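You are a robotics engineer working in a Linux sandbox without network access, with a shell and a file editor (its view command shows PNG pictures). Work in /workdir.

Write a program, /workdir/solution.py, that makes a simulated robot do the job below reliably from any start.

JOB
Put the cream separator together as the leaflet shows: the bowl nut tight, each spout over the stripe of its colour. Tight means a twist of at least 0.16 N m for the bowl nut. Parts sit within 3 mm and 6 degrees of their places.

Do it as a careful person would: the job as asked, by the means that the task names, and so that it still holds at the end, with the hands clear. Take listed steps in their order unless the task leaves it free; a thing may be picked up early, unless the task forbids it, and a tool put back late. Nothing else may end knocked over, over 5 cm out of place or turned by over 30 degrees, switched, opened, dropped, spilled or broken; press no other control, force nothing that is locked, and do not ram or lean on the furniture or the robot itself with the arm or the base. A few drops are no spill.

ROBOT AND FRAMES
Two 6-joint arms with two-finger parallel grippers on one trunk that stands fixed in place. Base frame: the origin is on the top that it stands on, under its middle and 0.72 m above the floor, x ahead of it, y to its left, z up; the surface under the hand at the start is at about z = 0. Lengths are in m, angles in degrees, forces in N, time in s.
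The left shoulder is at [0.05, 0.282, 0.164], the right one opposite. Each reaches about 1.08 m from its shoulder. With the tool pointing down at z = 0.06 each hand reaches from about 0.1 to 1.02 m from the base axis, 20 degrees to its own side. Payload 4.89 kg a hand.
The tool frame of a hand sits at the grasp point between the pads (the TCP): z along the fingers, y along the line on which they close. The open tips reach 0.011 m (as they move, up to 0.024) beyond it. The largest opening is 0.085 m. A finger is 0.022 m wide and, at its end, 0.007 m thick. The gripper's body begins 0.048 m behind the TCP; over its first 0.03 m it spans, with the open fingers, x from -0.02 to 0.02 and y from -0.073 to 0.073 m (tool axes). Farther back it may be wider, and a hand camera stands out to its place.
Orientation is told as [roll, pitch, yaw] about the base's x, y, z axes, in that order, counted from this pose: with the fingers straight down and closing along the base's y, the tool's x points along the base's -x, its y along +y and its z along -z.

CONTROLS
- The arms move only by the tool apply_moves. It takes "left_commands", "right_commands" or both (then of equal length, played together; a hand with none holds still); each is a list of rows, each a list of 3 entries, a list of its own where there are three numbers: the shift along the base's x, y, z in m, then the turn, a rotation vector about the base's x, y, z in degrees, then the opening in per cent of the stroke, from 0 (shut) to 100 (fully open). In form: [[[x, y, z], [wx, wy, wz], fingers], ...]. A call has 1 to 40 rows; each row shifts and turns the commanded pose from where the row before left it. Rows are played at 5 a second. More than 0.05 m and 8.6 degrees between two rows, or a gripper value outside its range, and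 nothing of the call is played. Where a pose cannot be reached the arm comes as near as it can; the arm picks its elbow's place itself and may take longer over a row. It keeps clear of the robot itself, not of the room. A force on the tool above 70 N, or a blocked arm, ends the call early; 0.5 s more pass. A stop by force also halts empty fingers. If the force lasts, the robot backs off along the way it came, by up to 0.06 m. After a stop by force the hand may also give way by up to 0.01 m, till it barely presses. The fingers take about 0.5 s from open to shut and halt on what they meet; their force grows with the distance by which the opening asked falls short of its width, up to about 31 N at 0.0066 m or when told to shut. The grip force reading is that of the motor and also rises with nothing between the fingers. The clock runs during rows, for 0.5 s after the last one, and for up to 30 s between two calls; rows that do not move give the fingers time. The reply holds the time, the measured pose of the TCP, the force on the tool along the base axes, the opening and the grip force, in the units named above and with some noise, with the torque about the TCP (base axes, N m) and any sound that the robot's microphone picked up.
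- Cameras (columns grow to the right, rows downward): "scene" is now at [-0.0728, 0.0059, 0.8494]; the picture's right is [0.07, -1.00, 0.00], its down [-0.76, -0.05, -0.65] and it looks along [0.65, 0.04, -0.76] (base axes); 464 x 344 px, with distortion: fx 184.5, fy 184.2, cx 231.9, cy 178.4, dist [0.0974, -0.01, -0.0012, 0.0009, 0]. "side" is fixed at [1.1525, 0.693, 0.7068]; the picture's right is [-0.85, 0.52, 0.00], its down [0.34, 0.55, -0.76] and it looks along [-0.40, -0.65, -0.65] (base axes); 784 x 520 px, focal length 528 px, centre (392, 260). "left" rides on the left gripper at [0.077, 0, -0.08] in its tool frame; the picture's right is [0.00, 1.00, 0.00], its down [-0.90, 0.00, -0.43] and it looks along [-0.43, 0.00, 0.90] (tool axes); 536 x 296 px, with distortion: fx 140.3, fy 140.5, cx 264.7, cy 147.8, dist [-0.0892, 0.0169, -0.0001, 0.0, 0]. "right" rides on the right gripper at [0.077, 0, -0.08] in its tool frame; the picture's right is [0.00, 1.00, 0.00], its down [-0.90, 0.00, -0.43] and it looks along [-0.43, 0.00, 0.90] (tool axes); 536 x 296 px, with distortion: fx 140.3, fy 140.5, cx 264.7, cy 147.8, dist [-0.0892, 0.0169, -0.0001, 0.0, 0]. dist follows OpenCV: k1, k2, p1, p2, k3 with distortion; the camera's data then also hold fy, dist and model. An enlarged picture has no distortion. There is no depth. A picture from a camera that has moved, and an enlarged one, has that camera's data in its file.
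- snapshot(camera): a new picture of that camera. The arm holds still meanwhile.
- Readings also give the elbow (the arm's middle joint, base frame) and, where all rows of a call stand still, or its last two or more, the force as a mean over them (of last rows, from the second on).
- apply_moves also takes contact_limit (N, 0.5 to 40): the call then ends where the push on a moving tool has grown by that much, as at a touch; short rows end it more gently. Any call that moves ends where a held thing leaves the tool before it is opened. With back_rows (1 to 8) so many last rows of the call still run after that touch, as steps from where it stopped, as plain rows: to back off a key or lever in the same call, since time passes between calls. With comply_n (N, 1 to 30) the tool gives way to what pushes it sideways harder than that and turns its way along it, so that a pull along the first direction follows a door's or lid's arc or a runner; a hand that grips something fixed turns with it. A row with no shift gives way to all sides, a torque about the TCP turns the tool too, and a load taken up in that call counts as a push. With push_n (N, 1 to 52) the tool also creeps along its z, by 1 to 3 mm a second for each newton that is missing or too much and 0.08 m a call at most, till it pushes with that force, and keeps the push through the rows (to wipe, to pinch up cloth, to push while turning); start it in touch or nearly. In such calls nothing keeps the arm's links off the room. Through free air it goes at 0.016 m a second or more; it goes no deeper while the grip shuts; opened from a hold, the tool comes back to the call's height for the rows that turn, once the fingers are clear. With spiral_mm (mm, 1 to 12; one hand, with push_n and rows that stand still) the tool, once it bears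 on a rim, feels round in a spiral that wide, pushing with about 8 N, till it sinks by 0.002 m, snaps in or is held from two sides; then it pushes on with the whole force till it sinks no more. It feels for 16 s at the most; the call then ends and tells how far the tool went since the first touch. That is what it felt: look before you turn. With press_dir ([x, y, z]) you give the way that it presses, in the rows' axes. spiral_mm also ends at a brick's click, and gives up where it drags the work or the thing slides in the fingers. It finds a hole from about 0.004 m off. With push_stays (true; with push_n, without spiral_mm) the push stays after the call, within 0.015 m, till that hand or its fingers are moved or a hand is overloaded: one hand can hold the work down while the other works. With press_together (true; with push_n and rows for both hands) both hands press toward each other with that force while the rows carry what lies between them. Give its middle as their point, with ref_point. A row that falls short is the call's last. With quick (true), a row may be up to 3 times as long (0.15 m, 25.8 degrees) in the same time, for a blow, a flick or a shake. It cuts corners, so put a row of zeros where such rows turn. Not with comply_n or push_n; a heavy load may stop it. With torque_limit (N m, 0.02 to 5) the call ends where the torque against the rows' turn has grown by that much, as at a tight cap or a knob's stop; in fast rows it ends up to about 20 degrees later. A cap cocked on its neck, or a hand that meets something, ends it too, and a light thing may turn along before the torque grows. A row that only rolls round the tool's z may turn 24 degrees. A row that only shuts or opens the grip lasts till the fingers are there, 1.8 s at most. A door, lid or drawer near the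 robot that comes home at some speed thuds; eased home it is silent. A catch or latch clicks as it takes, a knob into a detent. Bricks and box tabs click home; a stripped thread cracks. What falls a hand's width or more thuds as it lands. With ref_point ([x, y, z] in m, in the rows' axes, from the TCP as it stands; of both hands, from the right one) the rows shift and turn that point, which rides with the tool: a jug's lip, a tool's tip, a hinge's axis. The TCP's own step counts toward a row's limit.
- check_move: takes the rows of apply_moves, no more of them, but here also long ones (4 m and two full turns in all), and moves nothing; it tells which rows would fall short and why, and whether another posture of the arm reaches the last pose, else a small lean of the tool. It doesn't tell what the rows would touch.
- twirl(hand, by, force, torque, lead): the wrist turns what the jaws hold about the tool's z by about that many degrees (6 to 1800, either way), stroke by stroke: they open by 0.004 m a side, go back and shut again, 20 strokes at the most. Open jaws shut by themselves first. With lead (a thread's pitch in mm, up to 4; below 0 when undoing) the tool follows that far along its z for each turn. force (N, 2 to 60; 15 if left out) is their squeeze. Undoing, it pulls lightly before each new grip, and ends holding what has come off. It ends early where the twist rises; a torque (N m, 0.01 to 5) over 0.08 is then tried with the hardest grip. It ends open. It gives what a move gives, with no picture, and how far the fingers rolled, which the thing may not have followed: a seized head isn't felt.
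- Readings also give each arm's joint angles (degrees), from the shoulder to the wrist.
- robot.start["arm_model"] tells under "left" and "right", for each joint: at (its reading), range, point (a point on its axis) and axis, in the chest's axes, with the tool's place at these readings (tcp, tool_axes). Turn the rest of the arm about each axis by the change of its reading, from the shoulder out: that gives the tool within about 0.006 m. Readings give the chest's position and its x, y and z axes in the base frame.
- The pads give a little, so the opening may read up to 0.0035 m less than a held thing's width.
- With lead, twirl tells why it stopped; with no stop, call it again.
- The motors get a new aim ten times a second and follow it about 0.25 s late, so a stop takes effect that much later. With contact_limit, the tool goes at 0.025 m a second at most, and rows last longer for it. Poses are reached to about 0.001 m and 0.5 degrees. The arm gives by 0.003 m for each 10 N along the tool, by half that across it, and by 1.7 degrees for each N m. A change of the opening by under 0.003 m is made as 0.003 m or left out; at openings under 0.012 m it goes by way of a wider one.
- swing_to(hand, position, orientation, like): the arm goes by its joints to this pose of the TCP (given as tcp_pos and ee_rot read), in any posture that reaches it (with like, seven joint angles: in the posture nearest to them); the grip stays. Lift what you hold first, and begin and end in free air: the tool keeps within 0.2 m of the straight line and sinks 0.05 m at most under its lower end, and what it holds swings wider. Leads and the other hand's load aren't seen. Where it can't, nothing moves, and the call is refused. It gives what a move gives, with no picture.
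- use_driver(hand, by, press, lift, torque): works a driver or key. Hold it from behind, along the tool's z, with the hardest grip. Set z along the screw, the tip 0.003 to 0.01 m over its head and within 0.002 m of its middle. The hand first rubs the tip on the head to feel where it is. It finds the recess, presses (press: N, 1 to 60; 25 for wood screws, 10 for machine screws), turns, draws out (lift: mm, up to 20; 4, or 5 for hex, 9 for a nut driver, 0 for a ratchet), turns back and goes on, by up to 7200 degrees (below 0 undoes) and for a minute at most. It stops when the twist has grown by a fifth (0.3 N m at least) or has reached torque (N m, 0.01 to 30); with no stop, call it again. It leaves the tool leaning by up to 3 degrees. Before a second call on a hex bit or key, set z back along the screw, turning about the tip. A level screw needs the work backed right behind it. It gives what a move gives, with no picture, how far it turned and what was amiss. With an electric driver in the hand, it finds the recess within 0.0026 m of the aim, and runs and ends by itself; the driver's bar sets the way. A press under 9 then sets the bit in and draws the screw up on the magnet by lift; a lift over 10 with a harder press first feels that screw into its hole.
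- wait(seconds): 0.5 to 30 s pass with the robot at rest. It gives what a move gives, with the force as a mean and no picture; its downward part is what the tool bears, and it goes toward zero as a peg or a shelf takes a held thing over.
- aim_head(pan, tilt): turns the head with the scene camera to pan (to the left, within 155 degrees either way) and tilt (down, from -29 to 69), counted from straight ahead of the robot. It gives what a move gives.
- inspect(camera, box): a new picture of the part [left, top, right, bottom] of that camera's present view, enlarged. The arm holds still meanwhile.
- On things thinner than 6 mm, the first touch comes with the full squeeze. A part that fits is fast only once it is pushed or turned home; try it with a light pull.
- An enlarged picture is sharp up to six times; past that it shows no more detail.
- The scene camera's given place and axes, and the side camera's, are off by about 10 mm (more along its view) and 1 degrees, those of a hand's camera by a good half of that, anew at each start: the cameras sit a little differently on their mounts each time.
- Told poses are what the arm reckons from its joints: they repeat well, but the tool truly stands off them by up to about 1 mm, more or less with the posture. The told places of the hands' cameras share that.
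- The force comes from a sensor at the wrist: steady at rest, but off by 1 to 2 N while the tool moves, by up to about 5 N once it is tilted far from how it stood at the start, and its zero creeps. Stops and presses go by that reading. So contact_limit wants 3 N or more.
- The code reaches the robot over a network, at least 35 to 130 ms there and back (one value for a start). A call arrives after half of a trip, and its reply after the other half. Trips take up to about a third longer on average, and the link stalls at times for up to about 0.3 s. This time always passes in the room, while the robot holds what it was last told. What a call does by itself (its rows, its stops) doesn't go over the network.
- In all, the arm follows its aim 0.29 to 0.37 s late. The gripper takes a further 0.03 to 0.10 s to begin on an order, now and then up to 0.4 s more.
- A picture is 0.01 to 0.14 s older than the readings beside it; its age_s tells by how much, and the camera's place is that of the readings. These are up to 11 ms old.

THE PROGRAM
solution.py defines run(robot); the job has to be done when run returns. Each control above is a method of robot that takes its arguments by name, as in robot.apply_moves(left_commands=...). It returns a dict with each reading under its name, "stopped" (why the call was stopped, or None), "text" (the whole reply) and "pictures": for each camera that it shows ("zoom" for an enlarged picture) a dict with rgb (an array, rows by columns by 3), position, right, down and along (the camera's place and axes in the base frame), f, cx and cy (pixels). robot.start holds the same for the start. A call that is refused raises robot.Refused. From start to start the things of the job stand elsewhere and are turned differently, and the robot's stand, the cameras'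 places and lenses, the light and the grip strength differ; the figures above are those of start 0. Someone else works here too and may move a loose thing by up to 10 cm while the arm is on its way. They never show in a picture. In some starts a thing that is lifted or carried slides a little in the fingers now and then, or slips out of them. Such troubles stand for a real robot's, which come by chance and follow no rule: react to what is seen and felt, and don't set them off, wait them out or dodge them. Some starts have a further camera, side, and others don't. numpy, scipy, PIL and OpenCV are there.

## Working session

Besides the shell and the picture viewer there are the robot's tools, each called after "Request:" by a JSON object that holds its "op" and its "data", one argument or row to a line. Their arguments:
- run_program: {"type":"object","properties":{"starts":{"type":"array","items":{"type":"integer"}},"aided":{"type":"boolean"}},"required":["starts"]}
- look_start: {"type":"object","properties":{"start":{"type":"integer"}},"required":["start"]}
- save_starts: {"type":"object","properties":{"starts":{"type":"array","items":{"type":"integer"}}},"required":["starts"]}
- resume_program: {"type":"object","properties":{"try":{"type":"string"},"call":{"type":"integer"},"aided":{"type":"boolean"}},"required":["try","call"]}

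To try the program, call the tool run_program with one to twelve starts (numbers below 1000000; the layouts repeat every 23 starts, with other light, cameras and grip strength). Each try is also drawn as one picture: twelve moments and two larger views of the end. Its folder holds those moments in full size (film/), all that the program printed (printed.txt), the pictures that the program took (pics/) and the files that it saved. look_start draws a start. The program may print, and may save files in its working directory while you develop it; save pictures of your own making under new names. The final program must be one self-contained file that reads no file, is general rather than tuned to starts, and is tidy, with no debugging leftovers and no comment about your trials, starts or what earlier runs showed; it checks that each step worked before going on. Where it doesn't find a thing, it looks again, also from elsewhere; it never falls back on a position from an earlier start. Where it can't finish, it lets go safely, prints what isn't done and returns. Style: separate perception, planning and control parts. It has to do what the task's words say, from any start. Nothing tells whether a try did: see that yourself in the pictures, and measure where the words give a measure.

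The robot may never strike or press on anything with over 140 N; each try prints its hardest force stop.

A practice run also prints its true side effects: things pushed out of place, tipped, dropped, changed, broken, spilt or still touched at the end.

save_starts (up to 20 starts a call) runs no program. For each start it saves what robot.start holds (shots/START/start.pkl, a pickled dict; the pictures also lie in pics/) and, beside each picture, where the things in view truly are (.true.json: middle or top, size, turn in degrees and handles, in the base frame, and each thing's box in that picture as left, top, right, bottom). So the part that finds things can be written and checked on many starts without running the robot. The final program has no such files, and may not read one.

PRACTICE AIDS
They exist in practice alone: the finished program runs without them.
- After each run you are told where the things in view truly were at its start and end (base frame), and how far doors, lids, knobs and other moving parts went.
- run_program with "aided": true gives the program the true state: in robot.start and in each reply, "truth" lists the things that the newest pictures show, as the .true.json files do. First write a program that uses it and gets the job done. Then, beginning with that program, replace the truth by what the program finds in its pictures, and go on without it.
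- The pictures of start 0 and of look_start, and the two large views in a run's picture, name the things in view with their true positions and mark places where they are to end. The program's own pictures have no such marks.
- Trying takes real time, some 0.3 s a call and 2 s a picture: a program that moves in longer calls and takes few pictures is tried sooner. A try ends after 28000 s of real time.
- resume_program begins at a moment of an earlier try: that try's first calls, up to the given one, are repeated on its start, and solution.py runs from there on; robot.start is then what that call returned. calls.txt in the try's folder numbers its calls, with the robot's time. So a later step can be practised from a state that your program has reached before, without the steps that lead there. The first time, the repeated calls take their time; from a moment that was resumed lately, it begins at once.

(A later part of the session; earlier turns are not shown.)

```bash
cd /workdir && cat src/30_vision.py src/35_fit.py
```

```text
# --------------------------------------------------------------------------- perception: pictures

def sample(image, uv):
    """The image's values at the pixels uv (any leading shape)."""
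    flat = uv.reshape(-1, 2).astype(np.float32)
    count, columns = len(flat), 4096
    if count > columns:
        flat = np.pad(flat, ((0, -count % columns), (0, 0))).reshape(-1, columns, 2)
    else:
        flat = np.pad(flat, ((0, 1), (0, 0)))[None]
    values = cv2.remap(image, flat, None, cv2.INTER_LINEAR, borderMode=cv2.BORDER_CONSTANT)
    return values.reshape(-1, *image.shape[2:])[:count].reshape(uv.shape[:-1] + image.shape[2:])


class View:
    """An undistorted picture with its camera, and the hand that carries the camera."""

    def __init__(self, picture, mount=None, tool=None, width=0.085):
        self.rgb = np.asarray(picture["rgb"])[..., :3].astype(np.float32)
        axes = np.column_stack([picture["right"], picture["down"], picture["along"]])
        self.told = Pose(picture["position"], Rotation.from_matrix(axes).as_matrix())
        self.f, self.centre = picture["f"], np.array([picture["cx"], picture["cy"]]) - 0.5
        self.size = np.array(self.rgb.shape[1::-1])
        self.tool, self.width = tool, width
        self._slopes, self._fields = None, {}
        self.mount(mount or Pose())

    def mount(self, mount):
        """Takes the camera to sit that far off its told place."""
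        self.camera, self._mask = self.told * mount, None

    def project(self, points):
        q = self.camera.into(points)
        return q[..., :2] / np.maximum(q[..., 2:], 1e-3) * self.f + self.centre

    def pixel_size(self, point):
        return max(self.camera.into(point)[2], 0.02) / self.f

    def frames(self, points, margin):
        """Whether the points lie in the picture, by a margin in pixels."""
        uv = self.project(points)
        return ((uv >= margin) & (uv < self.size - margin)).all(-1) & (self.camera.into(points)[..., 2] > 0.02)

    def shows(self, points):
        """Whether the points lie in the picture and are not behind the fingers."""
        shown = self.frames(points, 3)
        if self.tool is not None and shown.any():
            column, row = self.project(points[shown]).astype(int).T
            eye, inside = self.tool.into(self.camera.p), self.tool.into(points[shown])
            doubtful = np.flatnonzero(self.finger_mask[row, column])
            hidden = np.zeros(len(inside), bool)
            for block in finger_blocks(self.width, 0.0015) if len(doubtful) else ():
                hidden[doubtful] |= block.hides(inside[doubtful], eye)
            shown[shown] = ~hidden
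        return shown

    @property
    def finger_mask(self):
        if self._mask is None:
            self._mask = np.zeros(self.rgb.shape[:2], np.uint8)
            for block in finger_blocks(self.width, 0.0015):
                outline = np.clip(self.project(self.tool.out(block.surface(1.0)[0])), -1e4, 1e4)
                cv2.fillConvexPoly(self._mask, cv2.convexHull(outline.astype(np.int32)), 1)
        return self._mask

    @property
    def slopes(self):
        """Slopes of brightness and of two colour differences, along columns and along rows."""
        if self._slopes is None:
            log = np.log(self.rgb + 12) - 0.5 * np.log(270 - self.rgb)
            grey = cv2.GaussianBlur(log.mean(2), (0, 0), 0.8)
            hues = cv2.GaussianBlur(np.diff(log, axis=2), (0, 0), 1.1) * 1.5
            planes = np.dstack([grey, hues])
            self._slopes = [cv2.Scharr(planes, cv2.CV_32F, *way, scale=1 / 32) for way in ((1, 0), (0, 1))]
            strength = np.sqrt(sum((s ** 2).sum(2) for s in self._slopes))
            self.noise = max(0.004, float(np.percentile(strength[::3, ::3], 35)))
        return self._slopes

    def field(self, blur):
        """How clearly an edge runs through each pixel, as cosine and sine of twice its normal's angle."""
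        blur = max(0.5, round(blur * 2) / 2)
        if blur not in self._fields:
            gx, gy = self.slopes
            xx, yy, xy = (gx * gx).sum(2), (gy * gy).sum(2), (gx * gy).sum(2)
            raw = np.dstack([xx - yy, 2 * xy]) / (xx + yy + (4 * self.noise) ** 2)[..., None]
            self._fields[blur] = cv2.GaussianBlur(raw, (0, 0), blur)
        return self._fields[blur]

    def normals(self, points, tangents):
        along = unit(self.project(points + tangents * 1e-4) - self.project(points) + 1e-12)
        return along[:, ::-1] * [1, -1]

    def visible(self, points, normals, solids):
        """Whether the points can be seen past the solids, given as (shape, pose)."""
        seen = self.shows(points)
        lifted, rays = points + normals * 0.00008, unit(points - self.camera.p)
        for shape, pose in solids:
            aside = np.linalg.norm(np.cross(rays, pose.out(shape.middle) - self.camera.p), axis=1)
            for solid, place in shape.pieces:
                doubtful = seen & (aside < shape.radius)
                if doubtful.any():
                    frame = pose * place
                    seen[doubtful] = ~solid.hides(frame.into(lifted[doubtful]), frame.into(self.camera.p))
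        return seen

    def edges(self, shape, pose, spacing, others=()):
        """The points and tangents of the edges of a shape that this picture should show."""
        found = []
        for solid, place in shape.pieces:
            frame = pose * place
            points, tangents, normals = solid.edges(frame.into(self.camera.p), spacing)
            found.append((frame.out(points), tangents @ frame.R.T, normals @ frame.R.T))
        points, tangents, normals = (np.vstack(column) for column in zip(*found))
        seen = self.visible(points, normals, [(shape, pose), *others])
        return points[seen], tangents[seen]

    def colours(self, shape, pose, others=()):
        """The colours of the picture where it should show the shape's surface."""
        points, normals = pose.out(shape.skin), shape.normals @ pose.R.T
        facing = (unit(self.camera.p - points) * normals).sum(1) > 0.3
        points, normals = points[facing], normals[facing]
        return sample(self.rgb, self.project(points[self.visible(points, normals, [(shape, pose), *others])]))

    def agreement(self, points, tangents, blur, shifts=np.zeros((1, 3))):
        """For each shift and each edge point, how clearly the picture has that edge there (-1 to 1)."""
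        n = self.normals(points, tangents)
        doubled = np.column_stack([n[:, 0] ** 2 - n[:, 1] ** 2, 2 * n[:, 0] * n[:, 1]]).astype(np.float32)
        q = self.camera.into(points).astype(np.float32)[None] + (shifts @ self.camera.R).astype(np.float32)[:, None]
        uv = q[..., :2] * (self.f / np.maximum(q[..., 2:], 1e-3)) + self.centre.astype(np.float32)
        return np.einsum("knc,nc->kn", sample(self.field(blur), uv), doubled)

    def offsets(self, points, tangents, span):
        """For each edge point the distance in pixels to the picture's edge within span, how sure that
        is, and the change of that distance with the point's place."""
        uv, n = self.project(points), self.normals(points, tangents)
        steps = np.arange(-span, span + 0.01, 0.5)
        line = uv[:, None] + steps[:, None] * n[:, None]
        strip = line[:, :, None] + np.array([-1.5, 0, 1.5])[:, None] * (n[:, ::-1] * [1, -1])[:, None, None]
        gx, gy = (sample(s, strip).mean(2) for s in self.slopes)
        nx, ny = n[:, 0, None, None], n[:, 1, None, None]
        across = np.linalg.norm(gx * nx + gy * ny, axis=2)
        aslant = np.linalg.norm(gx * ny - gy * nx, axis=2)[:, 1:-1]
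        left, middle, right = across[:, :-2], across[:, 1:-1], across[:, 2:]
        sure = middle ** 2 / (middle ** 2 + (3 * self.noise) ** 2)
        sure *= (middle >= left) & (middle > right) & (aslant < 0.6 * middle)
        best = np.argmax(sure * middle ** 0.25 * np.exp(-(steps[1:-1] / span) ** 2), axis=1)
        left, middle, right, sure = (a[np.arange(len(best)), best] for a in (left, middle, right, sure))
        offset = steps[1:-1][best] + 0.25 * (left - right) / np.minimum(left - 2 * middle + right, -1e-9)
        q = self.camera.into(points)
        slope = np.column_stack([n, -(n * q[:, :2]).sum(1) / q[:, 2]]) * self.f / q[:, 2:]
        return np.where(sure > 0, offset, 0), sure, slope @ self.camera.R.T
# --------------------------------------------------------------------------- perception: fitting shapes to pictures


@dataclass
class Fit:
    """Where a shape lies, and the share of its edges that the pictures confirm."""
    pose: Pose
    support: float
    count: int


def spread(shift, tilt=0.0, yaw=0.0):
    """How far a pose may be off: along three axes in mm, then about them in degrees."""
    return np.concatenate([np.broadcast_to(shift, 3) * MM, np.radians([*np.broadcast_to(tilt, 2), yaw])]) + 1e-7


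def edge_terms(view, shape, pose, frame, span, others=()):
    """The normal equations of the small shift and turn, in a frame, that bring the shape's edges onto
    those of the picture; then how many edge points were found, and how many were looked for."""
    spacing = max(3 * view.pixel_size(frame.p), 0.0012)
    points, tangents = view.edges(shape, pose, spacing, others)
    if len(points) < 6:
        return np.zeros((6, 6)), np.zeros(6), 0.0, 0
    offsets, sure, slopes = view.offsets(points, tangents, span + 0.5)
    weights = sure * np.clip(1 - (offsets / span) ** 2, 0, 1) ** 2
    rows = np.hstack([slopes @ frame.R, np.cross(points - frame.p, slopes) @ frame.R])
    return (rows.T * weights) @ rows, rows.T @ (weights * offsets), weights.sum(), len(points)


def fit(views, shape, pose, leeway, others=(), frame=None, reach=0.002):
    """Moves a shape onto the pictures' edges that lie within some reach of its own. Its leeway counts
    in the frame, if one is given."""
    frame, moved = frame or Pose(pose.out(shape.middle)), np.zeros(6)
    for within in np.geomspace(reach, 0.0005, 3 + int(reach / 0.001)).tolist() + [0.0005]:
        spans = [np.clip(round(2 * within / view.pixel_size(frame.p)) / 2, 2, 20) for view in views]
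        terms = [edge_terms(view, shape, pose, frame, span, others) for view, span in zip(views, spans)]
        matrix, pull, found, count = (sum(column) for column in zip(*terms))
        trust = 16 / np.mean(spans) ** 2 * min(1.0, 60 / max(found, 1.0))
        step = np.linalg.solve(trust * matrix + np.diag(leeway ** -2), trust * pull - moved / leeway ** 2)
        moved += step
        pose = frame * Pose(step[:3], spin(step[3:])) * frame.inverse() * pose
    return Fit(pose, found / (count + 4), count)


def scan(views, shape, pose, shifts, step, others=()):
    """How well the pictures agree with the shape at each shift of its pose."""
    total, count = np.zeros(len(shifts)), 12
    for view in views:
        size = view.pixel_size(pose.out(shape.middle))
        points, tangents = view.edges(shape, pose, max(4 * size, min(shape.radius / 5, 0.012)), others)
        if len(points):
            total += view.agreement(points, tangents, 0.45 * step / size, shifts).sum(1)
            count += len(points)
    return total / count


def lattice(spans, step):
    """Shifts on a grid, within so much to either side along the three axes."""
    return np.array(list(product(*(np.arange(-int(span / step), int(span / step) + 1) * step for span in spans))))


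def locate(views, shape, poses, spans, leeway, others=(), frame=None, step=0.001):
    """Fits a shape that lies near one of some poses, within a span along each of the base's axes."""
    if not views:
        return Fit(poses[0], 0.0, 0)
    step = max(step, max(spans) / 10, 1.5 * min(view.pixel_size(poses[0].out(shape.middle)) for view in views))
    shifts = lattice(spans, step)
    scores = [scan(views, shape, pose, shifts, step, others) for pose in poses]
    fits = []
    for k in np.argsort([-score.max() for score in scores])[:3]:
        shift = shifts[scores[k].argmax()]
        fits.append(fit(views, shape, poses[k].shifted(shift), leeway, others, frame and frame.shifted(shift), 1.3 * step))
    return max(fits, key=lambda found: found.support)


def sweep(views, shape, rests, region, wanted, is_free, ground=None):
    """The likeliest free poses of a shape that lies in a region (a block) in one of the poses of rest.
    These count from the ground, if a function for its height is given."""
    step = float(np.clip(shape.radius / 14, 0.002, 0.004))
    shifts, cell = lattice((10 * step, 10 * step, 0), step * 0.999), 21 * step
    peaks = []
    for x, y in product(*(np.arange(region.low[k] + cell / 2, region.high[k] + cell / 2, cell) for k in (0, 1))):
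        near = [view for view in views if view.frames((x, y, rests[0].p[2]), -15)]
        if ground:
            shifts[:, 2] = ground(shifts + (x, y, 0))
        for rest in rests if near else ():
            pose = rest.shifted((x, y, 0))
            scores = scan(near, shape, pose, shifts, step)
            peaks.append((scores.max(), pose.shifted(shifts[scores.argmax()])))
    best = []
    for _, pose in sorted(peaks, key=lambda peak: -peak[0]):
        if len(best) < wanted and all(gap(pose.p, p.p) > 0.012 or angle(pose.axis, p.axis) > 30 for p in best):
            best += [pose] * is_free(pose)
    return best


def calibrate(views, shape, pose, mount):
    """The camera's true seat on its hand and the shape's pose, from views of it from several sides."""
    leeway = np.concatenate([spread((30, 30, 0.05)), spread(8, 0.8, 0.8)])
    own, moved = [], np.zeros(12)
    for view in views:
        view.mount(mount)
        own.append(locate([view], shape, [pose], (0.03, 0.03, 0.012), spread(20)).pose)
    for span in (2, 4, 3, 2, 2, 1.5):
        matrix, pull = np.diag(leeway ** -2), -moved / leeway ** 2
        for view, seen in zip(views, own):
            terms = edge_terms(view, shape, seen, Pose(seen.p), span)
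            R, lever = view.camera.R, np.cross(np.eye(3), seen.p - view.camera.p)
            rows = np.hstack([np.eye(6), -np.block([[R, -lever @ R], [np.zeros((3, 3)), R]])])
            trust = 4 * min(1.0, 60 / max(terms[2], 1.0))
            matrix += trust * rows.T @ terms[0] @ rows
            pull += trust * rows.T @ (terms[1] + terms[0][:, :3] @ (seen.p - pose.p))
        step = np.linalg.solve(matrix, pull)
        moved += step
        pose, mount = pose.shifted(step[:3]), mount * Pose(step[6:9], spin(step[9:]))
        own = [pose] * len(views)
        for view in views:
            view.mount(mount)
    return mount, pose
```

```bash
cd /workdir && cat src/40_scene.py
```

```text
# --------------------------------------------------------------------------- perception: the scene

SEEN = 0.24
ENOUGH_EDGE = 25
UPRIGHT, OVERTURNED = 4, 50
STRIPE_WIDTH = 32
STRIPE_RINGS = ((0.0595, 0.063, 2), (0.058, 0.066, 1.5), (0.053, 0.0702, 0), (0.0505, 0.0702, 0))


@dataclass(eq=False)
class Thing:
    """A thing where it was last seen. It is lost once a picture shows that it is no longer there.
    Its misses are the grips that failed: the points where the fingers shut, with the tool's axes."""
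    kind: Kind
    pose: Pose
    lost: bool = False
    misses: list = field(default_factory=list)

    @property
    def solid(self):
        return self.kind.shape, self.pose

    @property
    def middle(self):
        return self.pose.out(self.kind.body.middle)

    @property
    def points(self):
        return self.pose.out(self.kind.shape.skin)

    def shares_place(self, other):
        """Whether the two stand round one axis, though neither belongs in the other."""
        return gap(self.middle, other.middle) < 0.012 and not (self.kind is stopper and other.kind is holder and self.pose.tilt < 10)

    def overlaps(self, other):
        points = other.pose.into(self.pose.out(self.kind.body.skin))
        return 0.012 < gap(self.middle, other.middle) < 0.25 and other.kind.shape.distance(points).min() < -0.0015

    @property
    def misses_here(self):
        return [miss for miss in self.misses if gap(miss.p, self.middle) < 0.04]


def hues(colours):
    logs = np.log(colours + 8)
    return logs[..., [0, 2]] - logs[..., [1]]


def framing(views, point):
    return [view for view in views if view.frames(point, -15)] or views


def squared(kind, pose):
    """The same pose, with a turn about the part's own axis that does not depend on how it was found."""
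    if kind.has_tube:
        return pose
    if pose.tilt < OVERTURNED:
        return Pose(pose.p, between(UP, pose.axis))
    return Pose(pose.p, turn("z", heading(pose.axis)) @ turn("y", pose.tilt))


def rest_leeway(kind, pose):
    if pose.tilt < UPRIGHT:
        return spread((4, 4, 1.2 * (kind is not dasher)), 0, 4 * kind.has_tube)
    return spread((4, 4, 0.5), 0.5, 6) if kind is stopper else spread((4, 4, 1.2), 2, 2)


def hue_match(views, kind, pose, others):
    """How well the pictures show the colour of a kind of thing at a pose, from 0 to 1. Colours fade in a glare."""
    colours = np.vstack([np.zeros((0, 3)), *(view.colours(kind.shape, pose, others) for view in views)])
    if not len(colours):
        return 0.0
    glare = colours.max(1)
    dull = glare <= max(150, np.percentile(glare, 20))
    fade = np.clip((250 - np.median(glare[dull])) / 100, 0.3, 1)
    off = np.linalg.norm(np.median(hues(colours[dull]), axis=0) - fade * np.array(kind.hue))
    return np.exp(-0.5 * (max(0.0, off - 0.12) / 0.14) ** 2)


def piece_fit(views, shape, piece, pose, others):
    """How well the pictures show one piece of a shape."""
    return fit(views, piece, pose, spread(0.2), [(shape, pose), *others], reach=0.0005)


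def rated(views, kind, found, others=()):
    """A fit whose support also counts how well the colour matches, and that each piece is there."""
    support, pose = found.support, found.pose
    for part in kind.shape.parts if len(kind.shape.pieces) > 1 else ():
        piece = piece_fit(views, kind.shape, part, pose, others)
        if piece.count > found.count / 5:
            support = min(support, np.sqrt(found.support * piece.support))
    return Fit(pose, support * hue_match(views, kind, pose, others), found.count)


def turned_to_tube(views, kind, pose, turns, step, others=()):
    """A spout's pose, turned about its axis to where the pictures show its tube; unturned if they don't."""
    poses = [pose * Pose(R=turn("z", degrees)) for degrees in turns]
    scores = [scan(views, kind.shape.parts[1], at, np.zeros((1, 3)), step, [(kind.shape, at), *others])[0] for at in poses]
    return poses[np.argmax(scores)] if max(scores) > 0.08 else pose


def locate_part(views, kind, poses, spans, leeway, others, frame=None):
    """Locates a kind of thing as any shape, but minds that a spout's tube may be turned further off."""
    found = locate(views, kind.shape, poses, spans, leeway, others, frame)
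    if not kind.has_tube or not views:
        return found
    pose = turned_to_tube(views, kind, found.pose, np.arange(-15, 15.1, 0.5), 0.001, others)
    return max(found, fit(views, kind.shape, pose, leeway, others, frame), key=lambda one: one.support)


def fit_rough(views, kind, rough, leeway, others=()):
    """The fit of a kind of thing near a rough pose; a spout's tube may point anywhere."""
    found = fit(views, kind.body, rough, leeway, others, reach=0.004)
    if not kind.has_tube or found.support < 0.8 * SEEN:
        return found
    turned = turned_to_tube(views, kind, found.pose, range(0, 360, 2), 0.003, others)
    return fit(views, kind.shape, turned, leeway, others, reach=0.004)


def rest_groups(kind):
    """Groups of like poses in which a kind of thing may have come to lie: upright, leaning on something or overturned."""
    yield [Pose(), Pose(UP * (kind.height - BOARD))][:1 + bool(kind.perch)]
    for tilt in (16, 32) * (kind is not stopper) + kind.falls:
        step = 30 if tilt < OVERTURNED else 15 if tilt < 180 else 360
        yield [kind.body.lying(np.zeros(3), direction, tilt) for direction in range(0, 360, step)]


def find_leaflet(views):
    """The fit of the leaflet on its easel."""
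    poses = [Pose((0.55, -0.35, -0.001), turn("z", yaw) @ turn("y", -29.3)) for yaw in range(-12, 13, 4)]
    shifts = lattice((0.12, 0.25, 0), 0.005)
    scores = np.array([scan(views, LEAFLET, pose, shifts, 0.005) for pose in poses])
    k, j = np.unravel_index(scores.argmax(), scores.shape)
    poses = [Pose(poses[k].p + shifts[j], turn("z", yaw) @ poses[k].R) for yaw in range(-5, 6)]
    return locate(views, LEAFLET, poses, (0.02, 0.02, 0), spread((10, 10, 0), 0, 3))


def find_stripes(views, stand, solids):
    """The headings of the blue and the yellow stripe on the stand's red shoulder, or None."""
    outward = np.array([level(degrees) for degrees in range(360)])
    fading, blueness = np.zeros((2, 360)), np.zeros((2, 360))
    for view, (radius, height, slope) in product(views, STRIPE_RINGS):
        points, normals = stand.p + outward * radius + UP * height, unit(outward * slope + UP)
        shown = view.visible(points + normals * 0.001, normals, solids)
        shown &= (unit(view.camera.p - points) * normals).sum(1) > 0.2
        red, blue = hues(sample(view.rgb, view.project(points))).T
        blueness += [blue * shown, shown]
        for k in (1, 2, 3):
            both = np.roll(shown, k) & np.roll(shown, -k)
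            fading += [(np.roll(red, k) - np.roll(red, -k)) * both, both]
    fading, blueness = (total / np.maximum(count, 1) for total, count in (fading, blueness))
    sides = np.maximum([np.roll(fading, STRIPE_WIDTH // 2), -np.roll(fading, -STRIPE_WIDTH // 2)], 0)
    scores = np.sqrt(sides.prod(0))
    first = scores.argmax()
    second = (scores * (np.abs(wrap(np.arange(360) - first)) > STRIPE_WIDTH)).argmax()
    (less, yellow), (more, blue) = sorted((np.roll(blueness, 12 - k)[:25].mean(), k) for k in (first, second))
    return {milk_spout: blue, cream_spout: yellow} if scores[second] > 0.07 and more - less > 0.08 else None


def find_held(views, thing, tool, width, held_point, others):
    """The fit of a thing in the fingers, which may have slid there or turned about the held point.
    It has no support unless it lies against both pads."""
    frame, fits = Pose(tool.out(held_point), tool.R), []
    for span, swings in ((0.005, (-4, 0, 4)), (0.016, range(-30, 31, 6))):
        poses = [frame * Pose(R=turn("y", swing)) * frame.inverse() * thing.pose for swing in swings]
        found = locate_part(views, thing.kind, poses, (span,) * 3, spread((3, 1.5, 3), (2.5, 5), 3), others, frame)
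        skin = tool.into(found.pose.out(thing.kind.body.skin))
        found.support *= all(abs(pad.distance(skin).min()) < 0.003 for pad in finger_blocks(width)[:2])
        fits.append(found)
        if found.support > 2 * SEEN:
            break
    return fits[-1] if fits[-1].support > fits[0].support + 0.1 else fits[0]


class Scene:
    """What is known of the table: the loose things, the stack from the stand up, and what never moves."""

    def __init__(self):
        self.loose, self.stack, self.perches, self.furniture = [], [], [], {}
        self.board, self.spots, self.stripes = None, [], None

    def solids(self, *without):
        return self.perches + [thing.solid for thing in self.stack + self.loose if thing not in without]

    def without(self, thing):
        rest = copy(self)
        rest.loose = [other for other in self.loose if other is not thing]
        return rest

    def others(self, but):
        return [thing for thing in self.stack + self.loose if thing is not but and not thing.lost]

    def neighbours(self, thing, reach):
        return [other for other in self.others(thing) if other in self.loose and gap(other.middle, thing.middle) < reach]

    def is_open(self, thing, but=None):
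        """Whether a thing's place is not that of another one, and not under the furniture."""
        return not any(thing.shares_place(other) for other in self.others(but)) and not any(
            shape.pieces[0][0].hides(pose.into([thing.middle]), pose.into(thing.middle + UP))[0] for shape, pose in self.furniture.items())

    def is_free(self, thing, but=None):
        """Whether a thing can be at its place with all the others where they were last seen."""
        return self.is_open(thing, but) and not any(thing.overlaps(other) for other in self.others(but))

    def ground(self, points):
        """The height of the board or of the table under some points."""
        return BOARD * (PLANK.distance(self.board.into(points) * [1, 1, 0] - UP * 0.001) < 0)

    def settled(self, middle, direction):
        """The pose in which the stopper comes to lie with its middle over a point."""
        poses = [STOPPER.lying(middle, direction, tilt) for tilt in range(70, 104)]
        poses = [pose.raised((self.ground(points) - points[:, 2]).max()) for pose in poses for points in [pose.out(STOPPER.skin)]]
        return min(poses, key=lambda pose: pose.out(UP * STOPPER_BALANCE)[2])

    def fit_lying_stopper(self, views, rough, span, turns, others=()):
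        """The fit of the stopper near a rough pose: on the board, on the table or across the board's edge."""
        for span, turns in ((span, turns), (0.003, (-3, 0, 3))):
            poses = [self.settled(rough.out(STOPPER.middle) + [ahead * span, 0, 0], heading(rough.axis) + turned)
                     for ahead in (-0.6, 0, 0.6) for turned in turns]
            found = locate(views, STOPPER, poses, (span, span, 0), rest_leeway(stopper, rough), others, step=span / 8)
            rough = found.pose
        return found

    def lacks(self, kind):
        return sum(thing.kind is kind for thing in self.loose + self.stack) < kind.count

    def add(self, thing):
        self.loose.append(thing)
        if thing.kind.perch and abs(thing.pose.p[2] - thing.kind.height) < 0.005:
            self.perches.append((thing.kind.perch, Pose((*thing.pose.p[:2], BOARD))))

    def candidates(self, views, kind, region):
        """The likeliest free places in a region at which a kind of thing stands waiting, the best first."""
        waiting, fits = Pose(UP * kind.height), []
        for rough in sweep(views, kind.body, [waiting], region, kind.count + 5, lambda pose: self.is_free(Thing(kind, pose))):
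            near = framing(views, rough.out(kind.body.middle))
            fits.append(rated(near, kind, fit_rough(near, kind, rough, rest_leeway(kind, rough))))
        return sorted(fits, key=lambda found: -found.support)

    def add_waiting(self, views, kinds, region):
        """Adds the things of some kinds that the pictures show standing in a region."""
        offers = [(found, kind) for kind in kinds for found in self.candidates(views, kind, region)]
        for found, kind in sorted(offers, key=lambda offer: -offer[0].support):
            thing = Thing(kind, found.pose)
            if found.support > SEEN and self.lacks(kind) and self.is_free(thing):
                self.add(thing)

    def fit_stray(self, views, thing, rough):
        """The fit near a rough pose of a thing that may lie anyhow."""
        kind, others = thing.kind, self.solids(thing)
        views = framing(views, rough.out(kind.body.middle))
        if kind is stopper and rough.tilt > OVERTURNED:
            found = self.fit_lying_stopper(views, rough, 0.016, (-6, 0, 6, 174, 180, 186), others)
        else:
            found = fit_rough(views, kind, rough, spread(4, 10, 10), others)
        if found.pose.tilt < UPRIGHT:
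            upright = Pose(found.pose.p, turn("z", found.pose.yaw))
            found = fit(views, kind.shape, upright, rest_leeway(kind, upright), others)
            sunk = self.ground(found.pose.p[None])[0] - found.pose.p[2]
            found.pose = found.pose.raised(sunk * (abs(sunk) < 0.003))
        return rated(views, kind, replace(found, pose=squared(kind, found.pose)), others)

    def strays(self, views, thing, region):
        """The likeliest places in a region of a thing that may lie anyhow, the best first. It may have pushed others aside."""
        def is_open(pose):
            return self.is_open(Thing(thing.kind, pose), thing)

        def merit(found):
            there = replace(thing, pose=found.pose)
            return found.support * found.count ** 0.5 * 0.7 ** (len(there.misses_here) + (not self.is_free(there, thing)))

        fits = [self.fit_stray(views, thing, rough) for group in rest_groups(thing.kind)
                for rough in sweep(views, thing.kind.body, group, region, 5 + len(group) // 3, is_open, self.ground)]
        best, middle = [], thing.kind.body.middle
        for found in sorted((found for found in fits if found.support > SEEN / 2), key=merit, reverse=True):
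            if is_open(found.pose) and all(gap(found.pose.out(middle), other.pose.out(middle)) > 0.02 for other in best):
                best.append(found)
        return best

    def mark_stand(self, views, region):
        """Whether one of the pictures, which need not agree closely, shows the stand; it then begins the stack."""
        fits = [found for view in views for found in self.candidates([view], base, region)[:1] if found.count > 6 * ENOUGH_EDGE]
        best = max(fits, key=lambda found: found.support, default=None)
        if best and best.support > 1.3 * SEEN:
            self.stack = [Thing(base, Pose((*best.pose.p[:2], BOARD)))]
        return bool(self.stack)

    def mark_dasher(self, views, region):
        """Whether the pictures show the dasher in a region."""
        found = [found for found in self.candidates(views, dasher, region)[:1] if found.support > SEEN]
        if found:
            self.furniture[DASHER_BLADES] = found[0].pose
        return bool(found)

    def mark_leaflet(self, views):
        """Whether the pictures show the leaflet standing."""
        found = views and find_leaflet(views)
        if found and found.support > SEEN:
            self.furniture[LEAFLET_ROOM] = found.pose
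        return LEAFLET_ROOM in self.furniture

    def mark_board(self, views):
        """Finds the board round the stand, and keeps the arms off the clutter beside it and by the trunk."""
        self.board = locate(views, DRYING_BOARD, [self.stack[0].pose], (0.01, 0.01, 0), spread((2, 2, 0), 0, 0.2), self.solids()).pose
        self.furniture[DRYING_BOARD] = self.board.raised(TIP_FLOOR)
        self.spots = [spot for spot in self.board.p + lattice((0.5, 0.8, 0), 0.03) if self.ground(drum(spot, 0.05, 0)).all()]
        left = self.board.out(PLANK.high)[1] + 0.05
        for low, high in (((0.135, -0.19, 0), (0.33, 0.3, 0.125)), ((0.3, left, 0), (1.1, 1.2, 0.16))):
            self.furniture[Shape(Block(low, high), spacing=0.1)] = Pose()

    def confirm(self, views, thing, span=0.008):
        """Whether the pictures show a thing near its place, which is then set right; None if they can't tell."""
        kind, others = thing.kind, self.solids(thing)
        if kind is stopper and thing.pose.tilt > OVERTURNED:
            found = self.fit_lying_stopper(views, thing.pose, span, (-8, -4, 0, 4, 8), others)
        else:
            found = locate_part(views, kind, [thing.pose], (span, span, 0), rest_leeway(kind, thing.pose), others)
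        if found.count < ENOUGH_EDGE:
            return None
        found = rated(views, kind, found, others)
        if found.support > SEEN:
            thing.pose = found.pose
        return bool(found.support > SEEN)

    def sight_stack(self, views, mouth, others):
        """Whether the pictures show the stack round a point near its place, which is then set right.
        The discs are left out of that: their rims lie too close together to be told apart."""
        origin = self.stack[0].pose
        shape = Shape(*((solid, origin.inverse() * thing.pose * place) for thing in self.stack if thing.kind is not disc
                        for solid, place in thing.kind.shape.pieces), spacing=0.02)
        others = others + [thing.solid for thing in self.stack if thing.kind is disc]
        found = locate(views, shape, [origin], (0.004, 0.004, 0), spread((1.5, 1.5, 0.7)), others, Pose(mouth))
        if found.count < ENOUGH_EDGE or found.support < SEEN:
            return False
        for thing in self.stack:
            thing.pose = thing.pose.shifted((found.pose.p - origin.p) * [1, 1, 0])
        return True

    def take_seat(self, views, thing, step):
        """Whether the pictures show a thing on its seat; it then joins the stack. Else it is taken to be
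        where they show it, or lost."""
        kind, seat, others = thing.kind, self.seat(step), self.solids(thing)
        for span in (0.002, 0.007):
            found = locate_part(views, kind, [seat.raised(0.007)], (span, span, 0.009), spread((1.2, 1.2, 4), 4, 4 * kind.has_tube), others)
            if found.support > 1.5 * SEEN:
                break
        pose, height = squared(kind, found.pose), found.pose.p[2] - seat.p[2]
        support = found.support * hue_match(views, kind, pose, others) ** 0.5
        if kind.has_tube:
            support = min(support, piece_fit(views, kind.shape, kind.shape.parts[1], pose, others).support)
        thing.lost = support < SEEN or height < (-0.0018 if self.stack[-1].kind is kind else -0.005)
        thing.pose = seat if thing.lost else pose
        askew = pose.tilt > 3.5 or kind.has_tube and abs(wrap(pose.yaw - seat.yaw)) > 2.8
        if thing.lost or height > step.doubt or gap(pose.p, seat.p) > min(step.doubt, 0.003) or askew:
            return False
        thing.pose = Pose(seat.p, turn("z", pose.yaw))
        self.loose.remove(thing)
        self.stack.append(thing)
        return True

    def seat(self, step):
        """The pose that a step's part is to end in."""
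        onto = next(thing for thing in self.stack if thing.kind is step.onto)
        yaw = self.stripes[step.kind] if step.kind.has_tube else 0
        return Pose((*onto.pose.p[:2], self.stack[0].pose.p[2] + step.seat), turn("z", yaw))

    def parts(self, step):
        """The loose things that a step can be done with: those that lean first, overturned and lost ones last."""
        things = [thing for thing in self.loose if thing.kind is step.kind]
        return sorted(things, key=lambda thing: (thing.lost, thing.pose.tilt > OVERTURNED, len(thing.misses_here),
                                                 thing.pose.tilt < UPRIGHT, gap(thing.pose.p, self.stack[0].pose.p)))

    def ahead(self, step):
        """The scene as it will be when a step's turn has come."""
        later = copy(self)
        later.stack = list(self.stack)
        for earlier in STEPS[len(self.stack) - 1:STEPS.index(step)]:
            later = later.without(next(iter(later.parts(earlier)), None))
            later.stack.append(Thing(earlier.kind, later.seat(earlier)))
        return later
```

```bash
cd /workdir && cat src/50_arm.py src/55_room.py src/60_plan.py
```

```text
# --------------------------------------------------------------------------- planning: the arms

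SPARE_REACH = 0.008
ACROSS = 55


class Arm:
    """The kinematics of one arm with its elbow up, measured off the robot's own model. Its berth is
    the extra room that its links are given."""

    def __init__(self, model, chest):
        point, axis = np.array(model["point"]) + chest, np.array(model["axis"])
        self.root, side = point[0], axis[1]
        centre = point[5] + axis[5] * ((point[6] - point[5]) @ axis[5])
        flat = point - np.outer((point - self.root) @ side, side)
        self.upper, self.fore = np.linalg.norm(flat[3] - flat[1]), np.linalg.norm(flat[4] - flat[3])
        self.upper_offset, self.fore_offset, self.offset = (np.array([point[1], point[3], centre]) - self.root) @ side
        self.wrist = np.linalg.norm(centre - point[5])
        self.hand = np.linalg.norm(np.array(model["tcp"]) + chest - centre)
        self.roll_range = model["range"][6][1] - 5
        self.berth = 0.0

    def bearing(self, tool):
        """The heading of the arm's plane with the tool at that pose."""
        centre = tool.p - tool.axis * self.hand - self.root
        return heading(centre) - np.degrees(np.arcsin(np.clip(self.offset / np.hypot(*centre[:2]), -1, 1)))

    def posture(self, tool):
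        """The links as (one end, other end, radius), the wrist's roll and the reach that is left."""
        bearing = self.bearing(tool)
        out, side = level(bearing), level(bearing + 90)
        centre = tool.p - tool.axis * self.hand
        across = np.cross(tool.axis, side)
        forward = unit(across)
        wrist = centre - forward * self.wrist
        target = wrist - side * self.offset - self.root
        span = np.linalg.norm(target)
        natural = np.linalg.norm(across) > 0.4 and span > 0.3 and -bearing * np.sign(self.root[1]) < ACROSS
        spare = self.upper + self.fore - span if natural else -1.0
        opening = np.arccos(np.clip((self.upper ** 2 + span ** 2 - self.fore ** 2) / (2 * self.upper * span), -1, 1))
        rise = np.arctan2(target[2], target @ out) + opening
        elbow = self.root + self.upper * (out * np.cos(rise) + UP * np.sin(rise))
        inner = side * np.sign(self.offset)
        bulge = elbow - 0.025 * unit(elbow - self.root) + side * self.upper_offset
        cuff = self.root + target + side * self.fore_offset
        links = [(self.root + side * self.upper_offset, elbow + side * self.upper_offset, 0.056),
                 (bulge + inner * 0.01, bulge - inner * 0.02, 0.080),
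                 (elbow + side * self.upper_offset + inner * 0.02, elbow, 0.062),
                 (elbow + side * self.fore_offset, cuff, 0.045),
                 (cuff, cuff, 0.066),
                 (self.root + target - inner * 0.02, wrist, 0.047),
                 (wrist - forward * 0.02, centre, 0.047),
                 (centre - tool.axis * 0.02, tool.p - tool.axis * 0.125, 0.047)]
        roll = np.degrees(np.arctan2(-tool.R[:, 1] @ forward, tool.R[:, 1] @ np.cross(forward, tool.axis)))
        return links, roll, spare

    def strain(self, tool):
        """A cost for a pose that grows as the arm nears the end of its reach or of its roll."""
        _, roll, spare = self.posture(tool)
        if spare < SPARE_REACH or abs(roll) > self.roll_range - 8:
            return np.inf
        return max(0.0, 1 - spare / 0.05) * 2 + (roll / self.roll_range) ** 4

    def glide(self, a, b, shift=0.045, swing=8.0):
        """Tool poses after a up to b, turning the way round that the wrist's range allows."""
        ends = np.array([tool_angles(a.R), tool_angles(b.R)])
        for angles, tool in zip(ends, (a, b)):
            straight = self.bearing(tool) + self.posture(tool)[1]
            angles[0] = straight + wrap(angles[0] - straight)
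        turning = np.linalg.norm(ends[1] - ends[0])
        count = max(1, int(np.ceil(max(np.linalg.norm(b.p - a.p) / shift, turning / swing) - 1e-9)))
        return [Pose(a.p + (b.p - a.p) * s, tool_axes(*(ends[0] + (ends[1] - ends[0]) * s)))
                for s in np.arange(1, count + 1) / count]
# --------------------------------------------------------------------------- planning: free space

CLOSE, WIDE = 0.002, 0.014
TRAVEL_FLOOR = 0.10


@lru_cache(maxsize=None)
def gripper_points(millimetres):
    """Points on the gripper at an opening, each with the room that it needs beyond that of the pads."""
    blocks = finger_blocks(millimetres * MM) + HOUSING
    skins = [block.surface(0.005 if k < 4 else 0.009)[0] for k, block in enumerate(blocks)]
    needs = [np.full(len(skin), 0.0 if k < 4 else 0.002 if k < 11 else 0.005) for k, skin in enumerate(skins)]
    return np.vstack(skins), np.concatenate(needs)


def link_balls(links):
    """Balls, as centres and radii, that fill an arm's links."""
    chains = [np.linspace(a, b, int(np.linalg.norm(b - a) / 0.025) + 2) for a, b, _ in links]
    return np.vstack(chains), np.concatenate([np.full(len(chain), link[2]) for chain, link in zip(chains, links)])


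def load_points(shape, held):
    """Some points on a shape that is held at a pose in the tool's frame."""
    return held.out(shape.skin[::len(shape.skin) // 500 + 1])


class Room:
    """What one arm has to keep clear of: solids as (shape, pose), the table top and the other arm's links.
    It travels above all that stands loose on the table, since that may have been moved."""

    def __init__(self, arm, solids, other):
        self.arm, self.solids, self.other = arm, solids, link_balls(other)

    def _clearance(self, points, needs, enough, floor):
        least = min(enough, (points[:, 2] - needs).min() - floor)
        low, high = points.min(0) - needs.max() - enough, points.max(0) + needs.max() + enough
        for shape, pose in self.solids:
            if least < 0:
                break
            middle = pose.out(shape.middle)
            if (middle > low - shape.radius).all() and (middle < high + shape.radius).all():
                inside = pose.into(points)
                reach = (needs + least)[:, None]
                near = ((inside > shape.bounds.low - reach) & (inside < shape.bounds.high + reach)).all(1)
                if near.any():
                    least = min(least, (shape.distance(inside[near]) - needs[near]).min())
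        return least

    def arm_room(self, tool, enough=CLOSE):
        """The least free space round the arm's links; -1 if the arm can't be there."""
        links, roll, spare = self.arm.posture(tool)
        if spare < SPARE_REACH or abs(roll) > self.arm.roll_range:
            return -1.0
        centres, radii = link_balls(links)
        apart = np.linalg.norm(centres[:, None] - self.other[0], axis=2) - radii[:, None] - self.other[1]
        return self._clearance(centres, radii + self.arm.berth, enough, BOARD) if apart.min() > WIDE else -1.0

    def clearance(self, tool, width, load=None, enough=WIDE, floor=TIP_FLOOR):
        """The least free space round the gripper and the points that it carries; -1 if the arm can't be there."""
        if self.arm_room(tool) < CLOSE:
            return -1.0
        points, needs = gripper_points(round(width / MM))
        if load is not None:
            points, needs = np.vstack([points, load]), np.pad(needs, (0, len(load)))
        return self._clearance(tool.out(points), needs, enough, floor)

    def roomy(self, tool, width, load=None, margin=WIDE):
        """Whether the hand can travel through a pose."""
        return self.clearance(tool, width, load, margin, TRAVEL_FLOOR) >= margin

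    def hover(self, tool, width, is_good, way=UP):
        """The nearest good pose on a free straight way off a pose, or None."""
        for far in np.arange(0.008, 0.25, 0.008):
            there = tool.shifted(way * far)
            if self.clearance(there, width, None, CLOSE) < CLOSE:
                break
            if far > 0.03 and is_good(there):
                return there
        return None

    def above(self, tool, widths, load):
        """The lowest pose at or over a pose through which the hand can travel with its fingers at these widths."""
        poses = (tool.raised(rise) for rise in np.arange(0, 0.25, 0.008))
        return next((at for at in poses if all(self.roomy(at, width, load, WIDE - 0.002) for width in widths)), None)

    def passable(self, a, b, width, load):
        """Whether the straight way between two poses is free; its start is taken for granted."""
        path = self.arm.glide(a, b, 0.018, 8.0)
        return all(self.roomy(tool, width, load, WIDE - 0.003) for tool in path[::-4] + path)

    def route(self, a, b, width, load=None):
        """The corners of a short free way from a to b, or None."""
        nodes = [end.raised(rise) for end in (a, b) for rise in (0.04, 0.09, 0.15, 0.23)]
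        halfway = self.arm.glide(a, b)
        for tool, (pull, inward), height in product((a, halfway[len(halfway) // 2], b), ((0.08, 0), (0.2, 0), (0.15, 0.12)),
                                                    (0.2, 0.3, 0.42)):
            shift = -level(self.arm.bearing(tool)) * pull - [0, inward * np.sign(self.arm.root[1]), 0]
            nodes.append(Pose([*(tool.p + shift)[:2], height], tool.R))
        if self.passable(a, b, width, load):
            return [b]
        nodes = [b, a] + [node for node in nodes if self.roomy(node, width, load)]
        queue, came = [(0.0, 0.0, 1, 1)], {}
        while queue:
            _, cost, k, last = heapq.heappop(queue)
            if k in came or (k != last and not self.passable(nodes[last], nodes[k], width, load)):
                continue
            came[k] = last
            if k == 0:
                corners = []
                while k != 1:
                    corners, k = [nodes[k], *corners], came[k]
                return corners
            for j in set(range(len(nodes))) - set(came):
                further = cost + np.linalg.norm(nodes[j].p - nodes[k].p) + 0.05
                heapq.heappush(queue, (further + np.linalg.norm(nodes[j].p - b.p), further, j, k))
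        return None

    def vantage(self, camera, target, distance, turned, pitch):
        """A free pose of the open hand from which its camera looks down on the target, and a cost for how far it
        has to lean or keep off; or None. The hand is turned so far from the arm's bearing, and pitched to look aslant."""
        bearing = self.arm.bearing(Pose(target, DOWN))
        for further, (lean, sideways) in product((0, 0.08), [(0, 0), *product((12, 24, 36), (0, -50, 50))]):
            R = spin(level(bearing + sideways - 90) * np.radians(lean)) @ tool_axes(bearing + turned, pitch)
            tool = Pose(target - R @ (turn("y", -15) @ UP * (distance + further) + camera.p), R)
            if self.roomy(tool, STROKE):
                return tool, lean + 500 * further
        return None
# --------------------------------------------------------------------------- planning: grips and transfers

OTHER = {"left": "right", "right": "left"}
EASY, CHANCY = 0.7, 1.5
PARKS = {"left": Pose((0.45, 0.32, 0.43), DOWN), "right": Pose((0.45, -0.29, 0.43), DOWN)}


@dataclass
class Stop:
    """A pose of the tool at a part, and the pose off it where its free travel ends and begins.
    The part has some drop left from there."""
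    tool: Pose
    hover: Pose
    drop: float = 0.0
    cost: float = 0.0


@dataclass
class Transfer:
    """How a hand takes a thing from a start to a goal, which is a step's seat if a step is given.
    The hold is the tool's pose in the thing's frame. The risk grows as the pick leaves less room and reach."""
    side: str
    grip: Grip
    point: np.ndarray
    hold: Pose
    pick: Stop
    place: Stop
    start: Pose
    goal: Pose
    step: Step
    risk: float


class Planner:
    """Chooses hands, grips and poses. While one hand works, the other is taken to be at its stand."""

    def __init__(self, scene, arms, stands=PARKS):
        self.scene, self.arms, self.stands = scene, arms, stands

    def beside(self, side, tool):
        """A planner for the time that one hand stays at a pose."""
        return Planner(self.scene, self.arms, {**self.stands, side: tool})

    def room(self, side, without=None, plus=()):
        other = self.stands[OTHER[side]]
        solids = self.scene.solids(without) + [*self.scene.furniture.items(), (OPEN_HAND, other), *plus]
        return Room(self.arms[side], solids, self.arms[OTHER[side]].posture(other)[0])

    def stop(self, side, thing, grip, pose, hold, drop=0.0):
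        """The stop at which the hand takes or leaves a thing that is at a pose, or None. It may leave it
        up to some drop higher, where the fingers have room."""
        bare, full = self.room(side, thing), self.room(side, thing, [(thing.kind.shape, pose)])
        for rise in np.arange(0, drop + 1e-6, 0.002):
            tool = (pose * hold).raised(rise)
            if all(bare.clearance(tool, width, None, CLOSE) >= CLOSE for width in (grip.opening, grip.width)):
                break
        else:
            return None
        load = load_points(thing.kind.shape, hold.inverse())
        hover = bare.hover(tool, grip.opening, lambda at: bare.roomy(at, grip.width, load) and full.roomy(at, grip.opening))
        tight = 2 - (bare.clearance(tool.raised(0.006), grip.opening, None, 0.01) + bare.arm_room(tool, 0.01)) / 0.01
        return hover and Stop(tool, hover, rise, 2 * tight + 20 * rise)

    @staticmethod
    def holds(kind, final, spacing):
        """Ways to hold a kind of thing as (cost, grip, pitch, its holds all round)."""
        for rank, grip in enumerate(kind.grips):
            for (order, pitch), wall in product(enumerate(grip.pitches), (1, -1) if grip.radius else (1,)):
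                holds = [grip.tool(azimuth, pitch, wall) for azimuth in range(0, 360, spacing)
                         if not kind.has_tube or abs(wrap(azimuth + 90 * wall)) > 40]
                if grip.fits or not final:
                    yield 1.5 * rank + 0.2 * order, grip, pitch, holds

    @staticmethod
    def misgiving(thing, tool, point):
        """A cost for a grip that is like those that have missed the thing."""
        return sum(2 * (gap(miss.p, tool.out(point)) < 0.015) + 2 * (np.trace(miss.R.T @ tool.R) > 2.3) for miss in thing.misses_here)

    def transfer(self, thing, start, goals, step=None):
        """The best way to take a thing from a start to one of some goals in one grip, or None."""
        return self._transfer(thing, start, goals, step, 15) or self._transfer(thing, start, goals, step, 6)

    def _pairings(self, thing, start, goals, step, spacing):
        """Ways to pick and place a thing that the arms reach, as (cost, side, grip, pitch, pick, place).
        The last two are the thing's pose with a hold. The fingers close about level."""
        def strain(side, tool, screw=0.0):
            arm = self.arms[side]
            fine = abs(tool.R[2, 1]) < 0.27 and (not screw or arm.posture(tool)[1] - screw > -arm.roll_range)
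            return arm.strain(tool) if fine else np.inf

        for side, (cost, grip, pitch, holds) in product(self.arms, list(self.holds(thing.kind, step, spacing))):
            picks = [((start, hold), start * hold) for hold in holds]
            picks = [(strain(side, tool) + self.misgiving(thing, tool, grip.point(pitch)), pick, tool) for pick, tool in picks]
            picks = [entry for entry in picks if entry[0] < np.inf]
            for goal, hold in product(goals, holds) if picks else ():
                end = goal * hold
                second, place = strain(side, end, step.screw if step else 0), (goal, hold)
                any_turn = not thing.kind.has_tube and (step or thing.kind is not stopper)
                for first, pick, tool in picks if second < np.inf else ():
                    if any_turn or pick[1] is hold:
                        turning = np.arccos(np.clip(tool.R[:, 1] @ end.R[:, 1], -1, 1))
                        yield cost + first + second + 0.15 * turning, side, grip, pitch, pick, place

    def _transfer(self, thing, start, goals, step, spacing):
        ways, stops, routes = list(self._pairings(thing, start, goals, step, spacing)), {}, 0
        queue = sorted((way[0], k, False) for k, way in enumerate(ways))
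        while queue and routes < 6:
            cost, k, checked = heapq.heappop(queue)
            _, side, grip, pitch, (_, hold), (goal, leave) = ways[k]
            for key, drop in (((side, start, hold), 0.0), ((side, goal, leave), grip.drop)):
                if key not in stops:
                    stops[key] = self.stop(side, thing, grip, *key[1:], drop)
                if not stops[key]:
                    break
            else:
                pick, place = stops[side, start, hold], stops[side, goal, leave]
                if not checked:
                    heapq.heappush(queue, (cost + pick.cost + place.cost, k, True))
                    continue
                routes += 1
                if self.room(side, thing).route(pick.hover, place.hover, grip.width, load_points(thing.kind.shape, hold.inverse())):
                    return Transfer(side, grip, grip.point(pitch), hold, pick, place, start, goal * leave * hold.inverse(),
                                    step, pick.cost + self.arms[side].strain(pick.tool))
        return None

    def free_rests(self, thing):
        """Poses in which a thing can be set down: on a free perch, and on the board at a few spots with the
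        most room round them."""
        for shape, perch in self.scene.perches:
            rest = Pose((*perch.p[:2], thing.kind.height))
            if shape is thing.kind.perch is RAILS and self.scene.is_free(Thing(thing.kind, rest), thing):
                yield rest
        others = self.scene.solids(thing)
        spots = np.array(self.scene.spots)
        room = np.min([shape.distance(pose.into(spots + UP * 0.012)) for shape, pose in others], axis=0)
        far = np.linalg.norm(spots - self.scene.stack[0].pose.p + [0.1, 0, 0], axis=1)
        chosen = []
        for spot in spots[np.argsort(0.2 * far - np.minimum(room, thing.kind.shape.radius + 0.02))]:
            if len(chosen) < 7 and all(gap(spot, other) > 0.08 for other in chosen):
                chosen.append(spot)
        for spot, direction in product(chosen, (180, 90, 270, 0) if thing.kind.has_tube or thing.kind is stopper else (0,)):
            pose = Pose(spot, turn("z", direction))
            if thing.kind is stopper:
                pose = self.scene.settled(spot, direction)
            points = pose.out(thing.kind.shape.skin)
            if min(shape.distance(at.into(points)).min() for shape, at in others) > 0.008:
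                yield pose

    def fitting(self, thing, step, start=None):
        """The way to take a thing to its seat in one grip when its step's turn has come, or None."""
        then = self.scene.ahead(step)
        return Planner(then, self.arms).transfer(thing, start or thing.pose, [then.seat(step)], step)

    def resting(self, thing, start, rest):
        """The way to take a thing from a start to a pose of rest, or None. An overturned one may be left leaning,
        to tip into that."""
        leans = thing.kind.leans if start.tilt > OVERTURNED else ()
        goals = [thing.kind.body.lying(rest.p, direction, lean) for lean, direction in product(leans, range(0, 360, 30))]
        return self.transfer(thing, start, [rest, *goals])

    def relay(self, thing, step, risk=np.inf):
        """The way to move a thing to a place from which it can be fitted with less than some risk, or None."""
        best = None
        for rest in self.free_rests(thing):
            then = self.fitting(thing, step, start=rest)
            first = then and then.risk < risk and self.resting(thing, thing.pose, rest)
            if first:
                best, risk = first, then.risk
            if risk < EASY:
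                break
        return best

    def shifting(self, thing, step):
        """The way to take an overturned thing as it lies to a place where it can be righted, or None."""
        if thing.pose.tilt < OVERTURNED or not thing.kind.leans:
            return None
        tilt = min(thing.kind.falls, key=lambda tilt: abs(tilt - thing.pose.tilt))
        for rest in (rest for rest in self.free_rests(thing) if self.fitting(thing, step, rest)):
            for direction in (180, 270, 90)[:1 if tilt == 180 else 3]:
                there = thing.kind.body.lying(rest.p, direction, tilt)
                way = self.resting(thing, there, rest) and self.transfer(thing, thing.pose, [there])
                if way:
                    return way
        return None

    def advancing(self, thing, step):
        """The way to take a thing to its seat, or else to a better place; or None. One that the fingers have
        missed again and again is rather moved first."""
        awkward = len(thing.misses_here) > 1 and self.relay(thing, step)
        return awkward or self.fitting(thing, step) or self.relay(thing, step) or self.shifting(thing, step)

    def clearing(self, thing, step):
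        """A neighbour that keeps the hands from a thing and the way to move it aside, or None."""
        near = [other for other in self.scene.neighbours(thing, 0.16) if other.kind.grips]
        for other in sorted(near, key=lambda other: (other.kind.perch is not None, gap(other.middle, thing.middle))):
            scene = self.scene.without(other)
            then, moved = Planner(scene, self.arms), Thing(other.kind, other.pose)
            if then.fitting(thing, step):
                scene.loose.append(moved)
                own = next(later for later in STEPS[STEPS.index(step):] if later.kind is other.kind)
                for moved.pose in self.free_rests(other):
                    way = then.fitting(thing, step) and then.fitting(moved, own) and self.resting(other, other.pose, moved.pose)
                    if way:
                        return other, way
        return None

    def refuge(self, thing, way, hover):
        """The way to set down a thing that is held at a hover: where it was taken from if that is on the board,
        or else elsewhere."""
        origin = [way.start] * bool(way.start.p[2] < 0.04 and self.scene.ground(way.start.out(thing.kind.body.skin)).all())
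        room, load = self.room(way.side, thing), load_points(thing.kind.shape, way.hold.inverse())
        for rest, turned in product([*origin, *self.free_rests(thing)], (0, 45, -45, 90, -90, 135, -135, 180)):
            goal = rest if thing.kind.has_tube else rest * Pose(R=turn("z", turned))
            place = self.stop(way.side, thing, way.grip, goal, way.hold, way.grip.drop)
            if place and room.route(hover, place.hover, way.grip.width, load):
                return replace(way, place=place, goal=goal, step=None)
        return None

    def tightening(self, nut_thing, hood_thing):
        """The hand that holds the hood, its stop there and the other hand's stop at the nut; or None."""
        options = []
        for side, arm in self.arms.items():
            nut_hold = nut.grips[0].tool(self.arms[OTHER[side]].bearing(Pose(nut_thing.pose.p, DOWN)), 0)
            lowest = (Pose(nut_thing.pose.p) * nut_hold).raised(-NUT_RUN)
            room = self.beside(OTHER[side], lowest).room(side, None, [(TURNING_HAND, lowest)])
            for azimuth, pitch in product(range(0, 360, 6), HOOD_HOLD.pitches):
                tool = Pose(hood_thing.pose.p) * HOOD_HOLD.tool(azimuth, pitch)
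                if arm.strain(tool) < np.inf and room.clearance(tool, STROKE, None, CLOSE) >= CLOSE:
                    options.append((arm.strain(tool) - 100 * room.arm_room(tool, 0.02), side, tool, nut_hold))
        for _, side, tool, nut_hold in sorted(options, key=lambda option: option[0]):
            room, then = self.room(side), self.beside(side, tool)
            ways = (unit(UP - tool.axis * slant) for slant in (0, 0.7))
            hover = next(filter(None, (room.hover(tool, STROKE, lambda at: room.roomy(at, STROKE), way) for way in ways)), None)
            turner = hover and then.stop(OTHER[side], nut_thing, nut.grips[0], Pose(nut_thing.pose.p), nut_hold)
            if turner and room.route(PARKS[side], hover, STROKE) and then.room(OTHER[side]).route(
                    PARKS[OTHER[side]], turner.hover, nut.grips[0].opening):
                return side, Stop(tool, hover), turner
        return None
```

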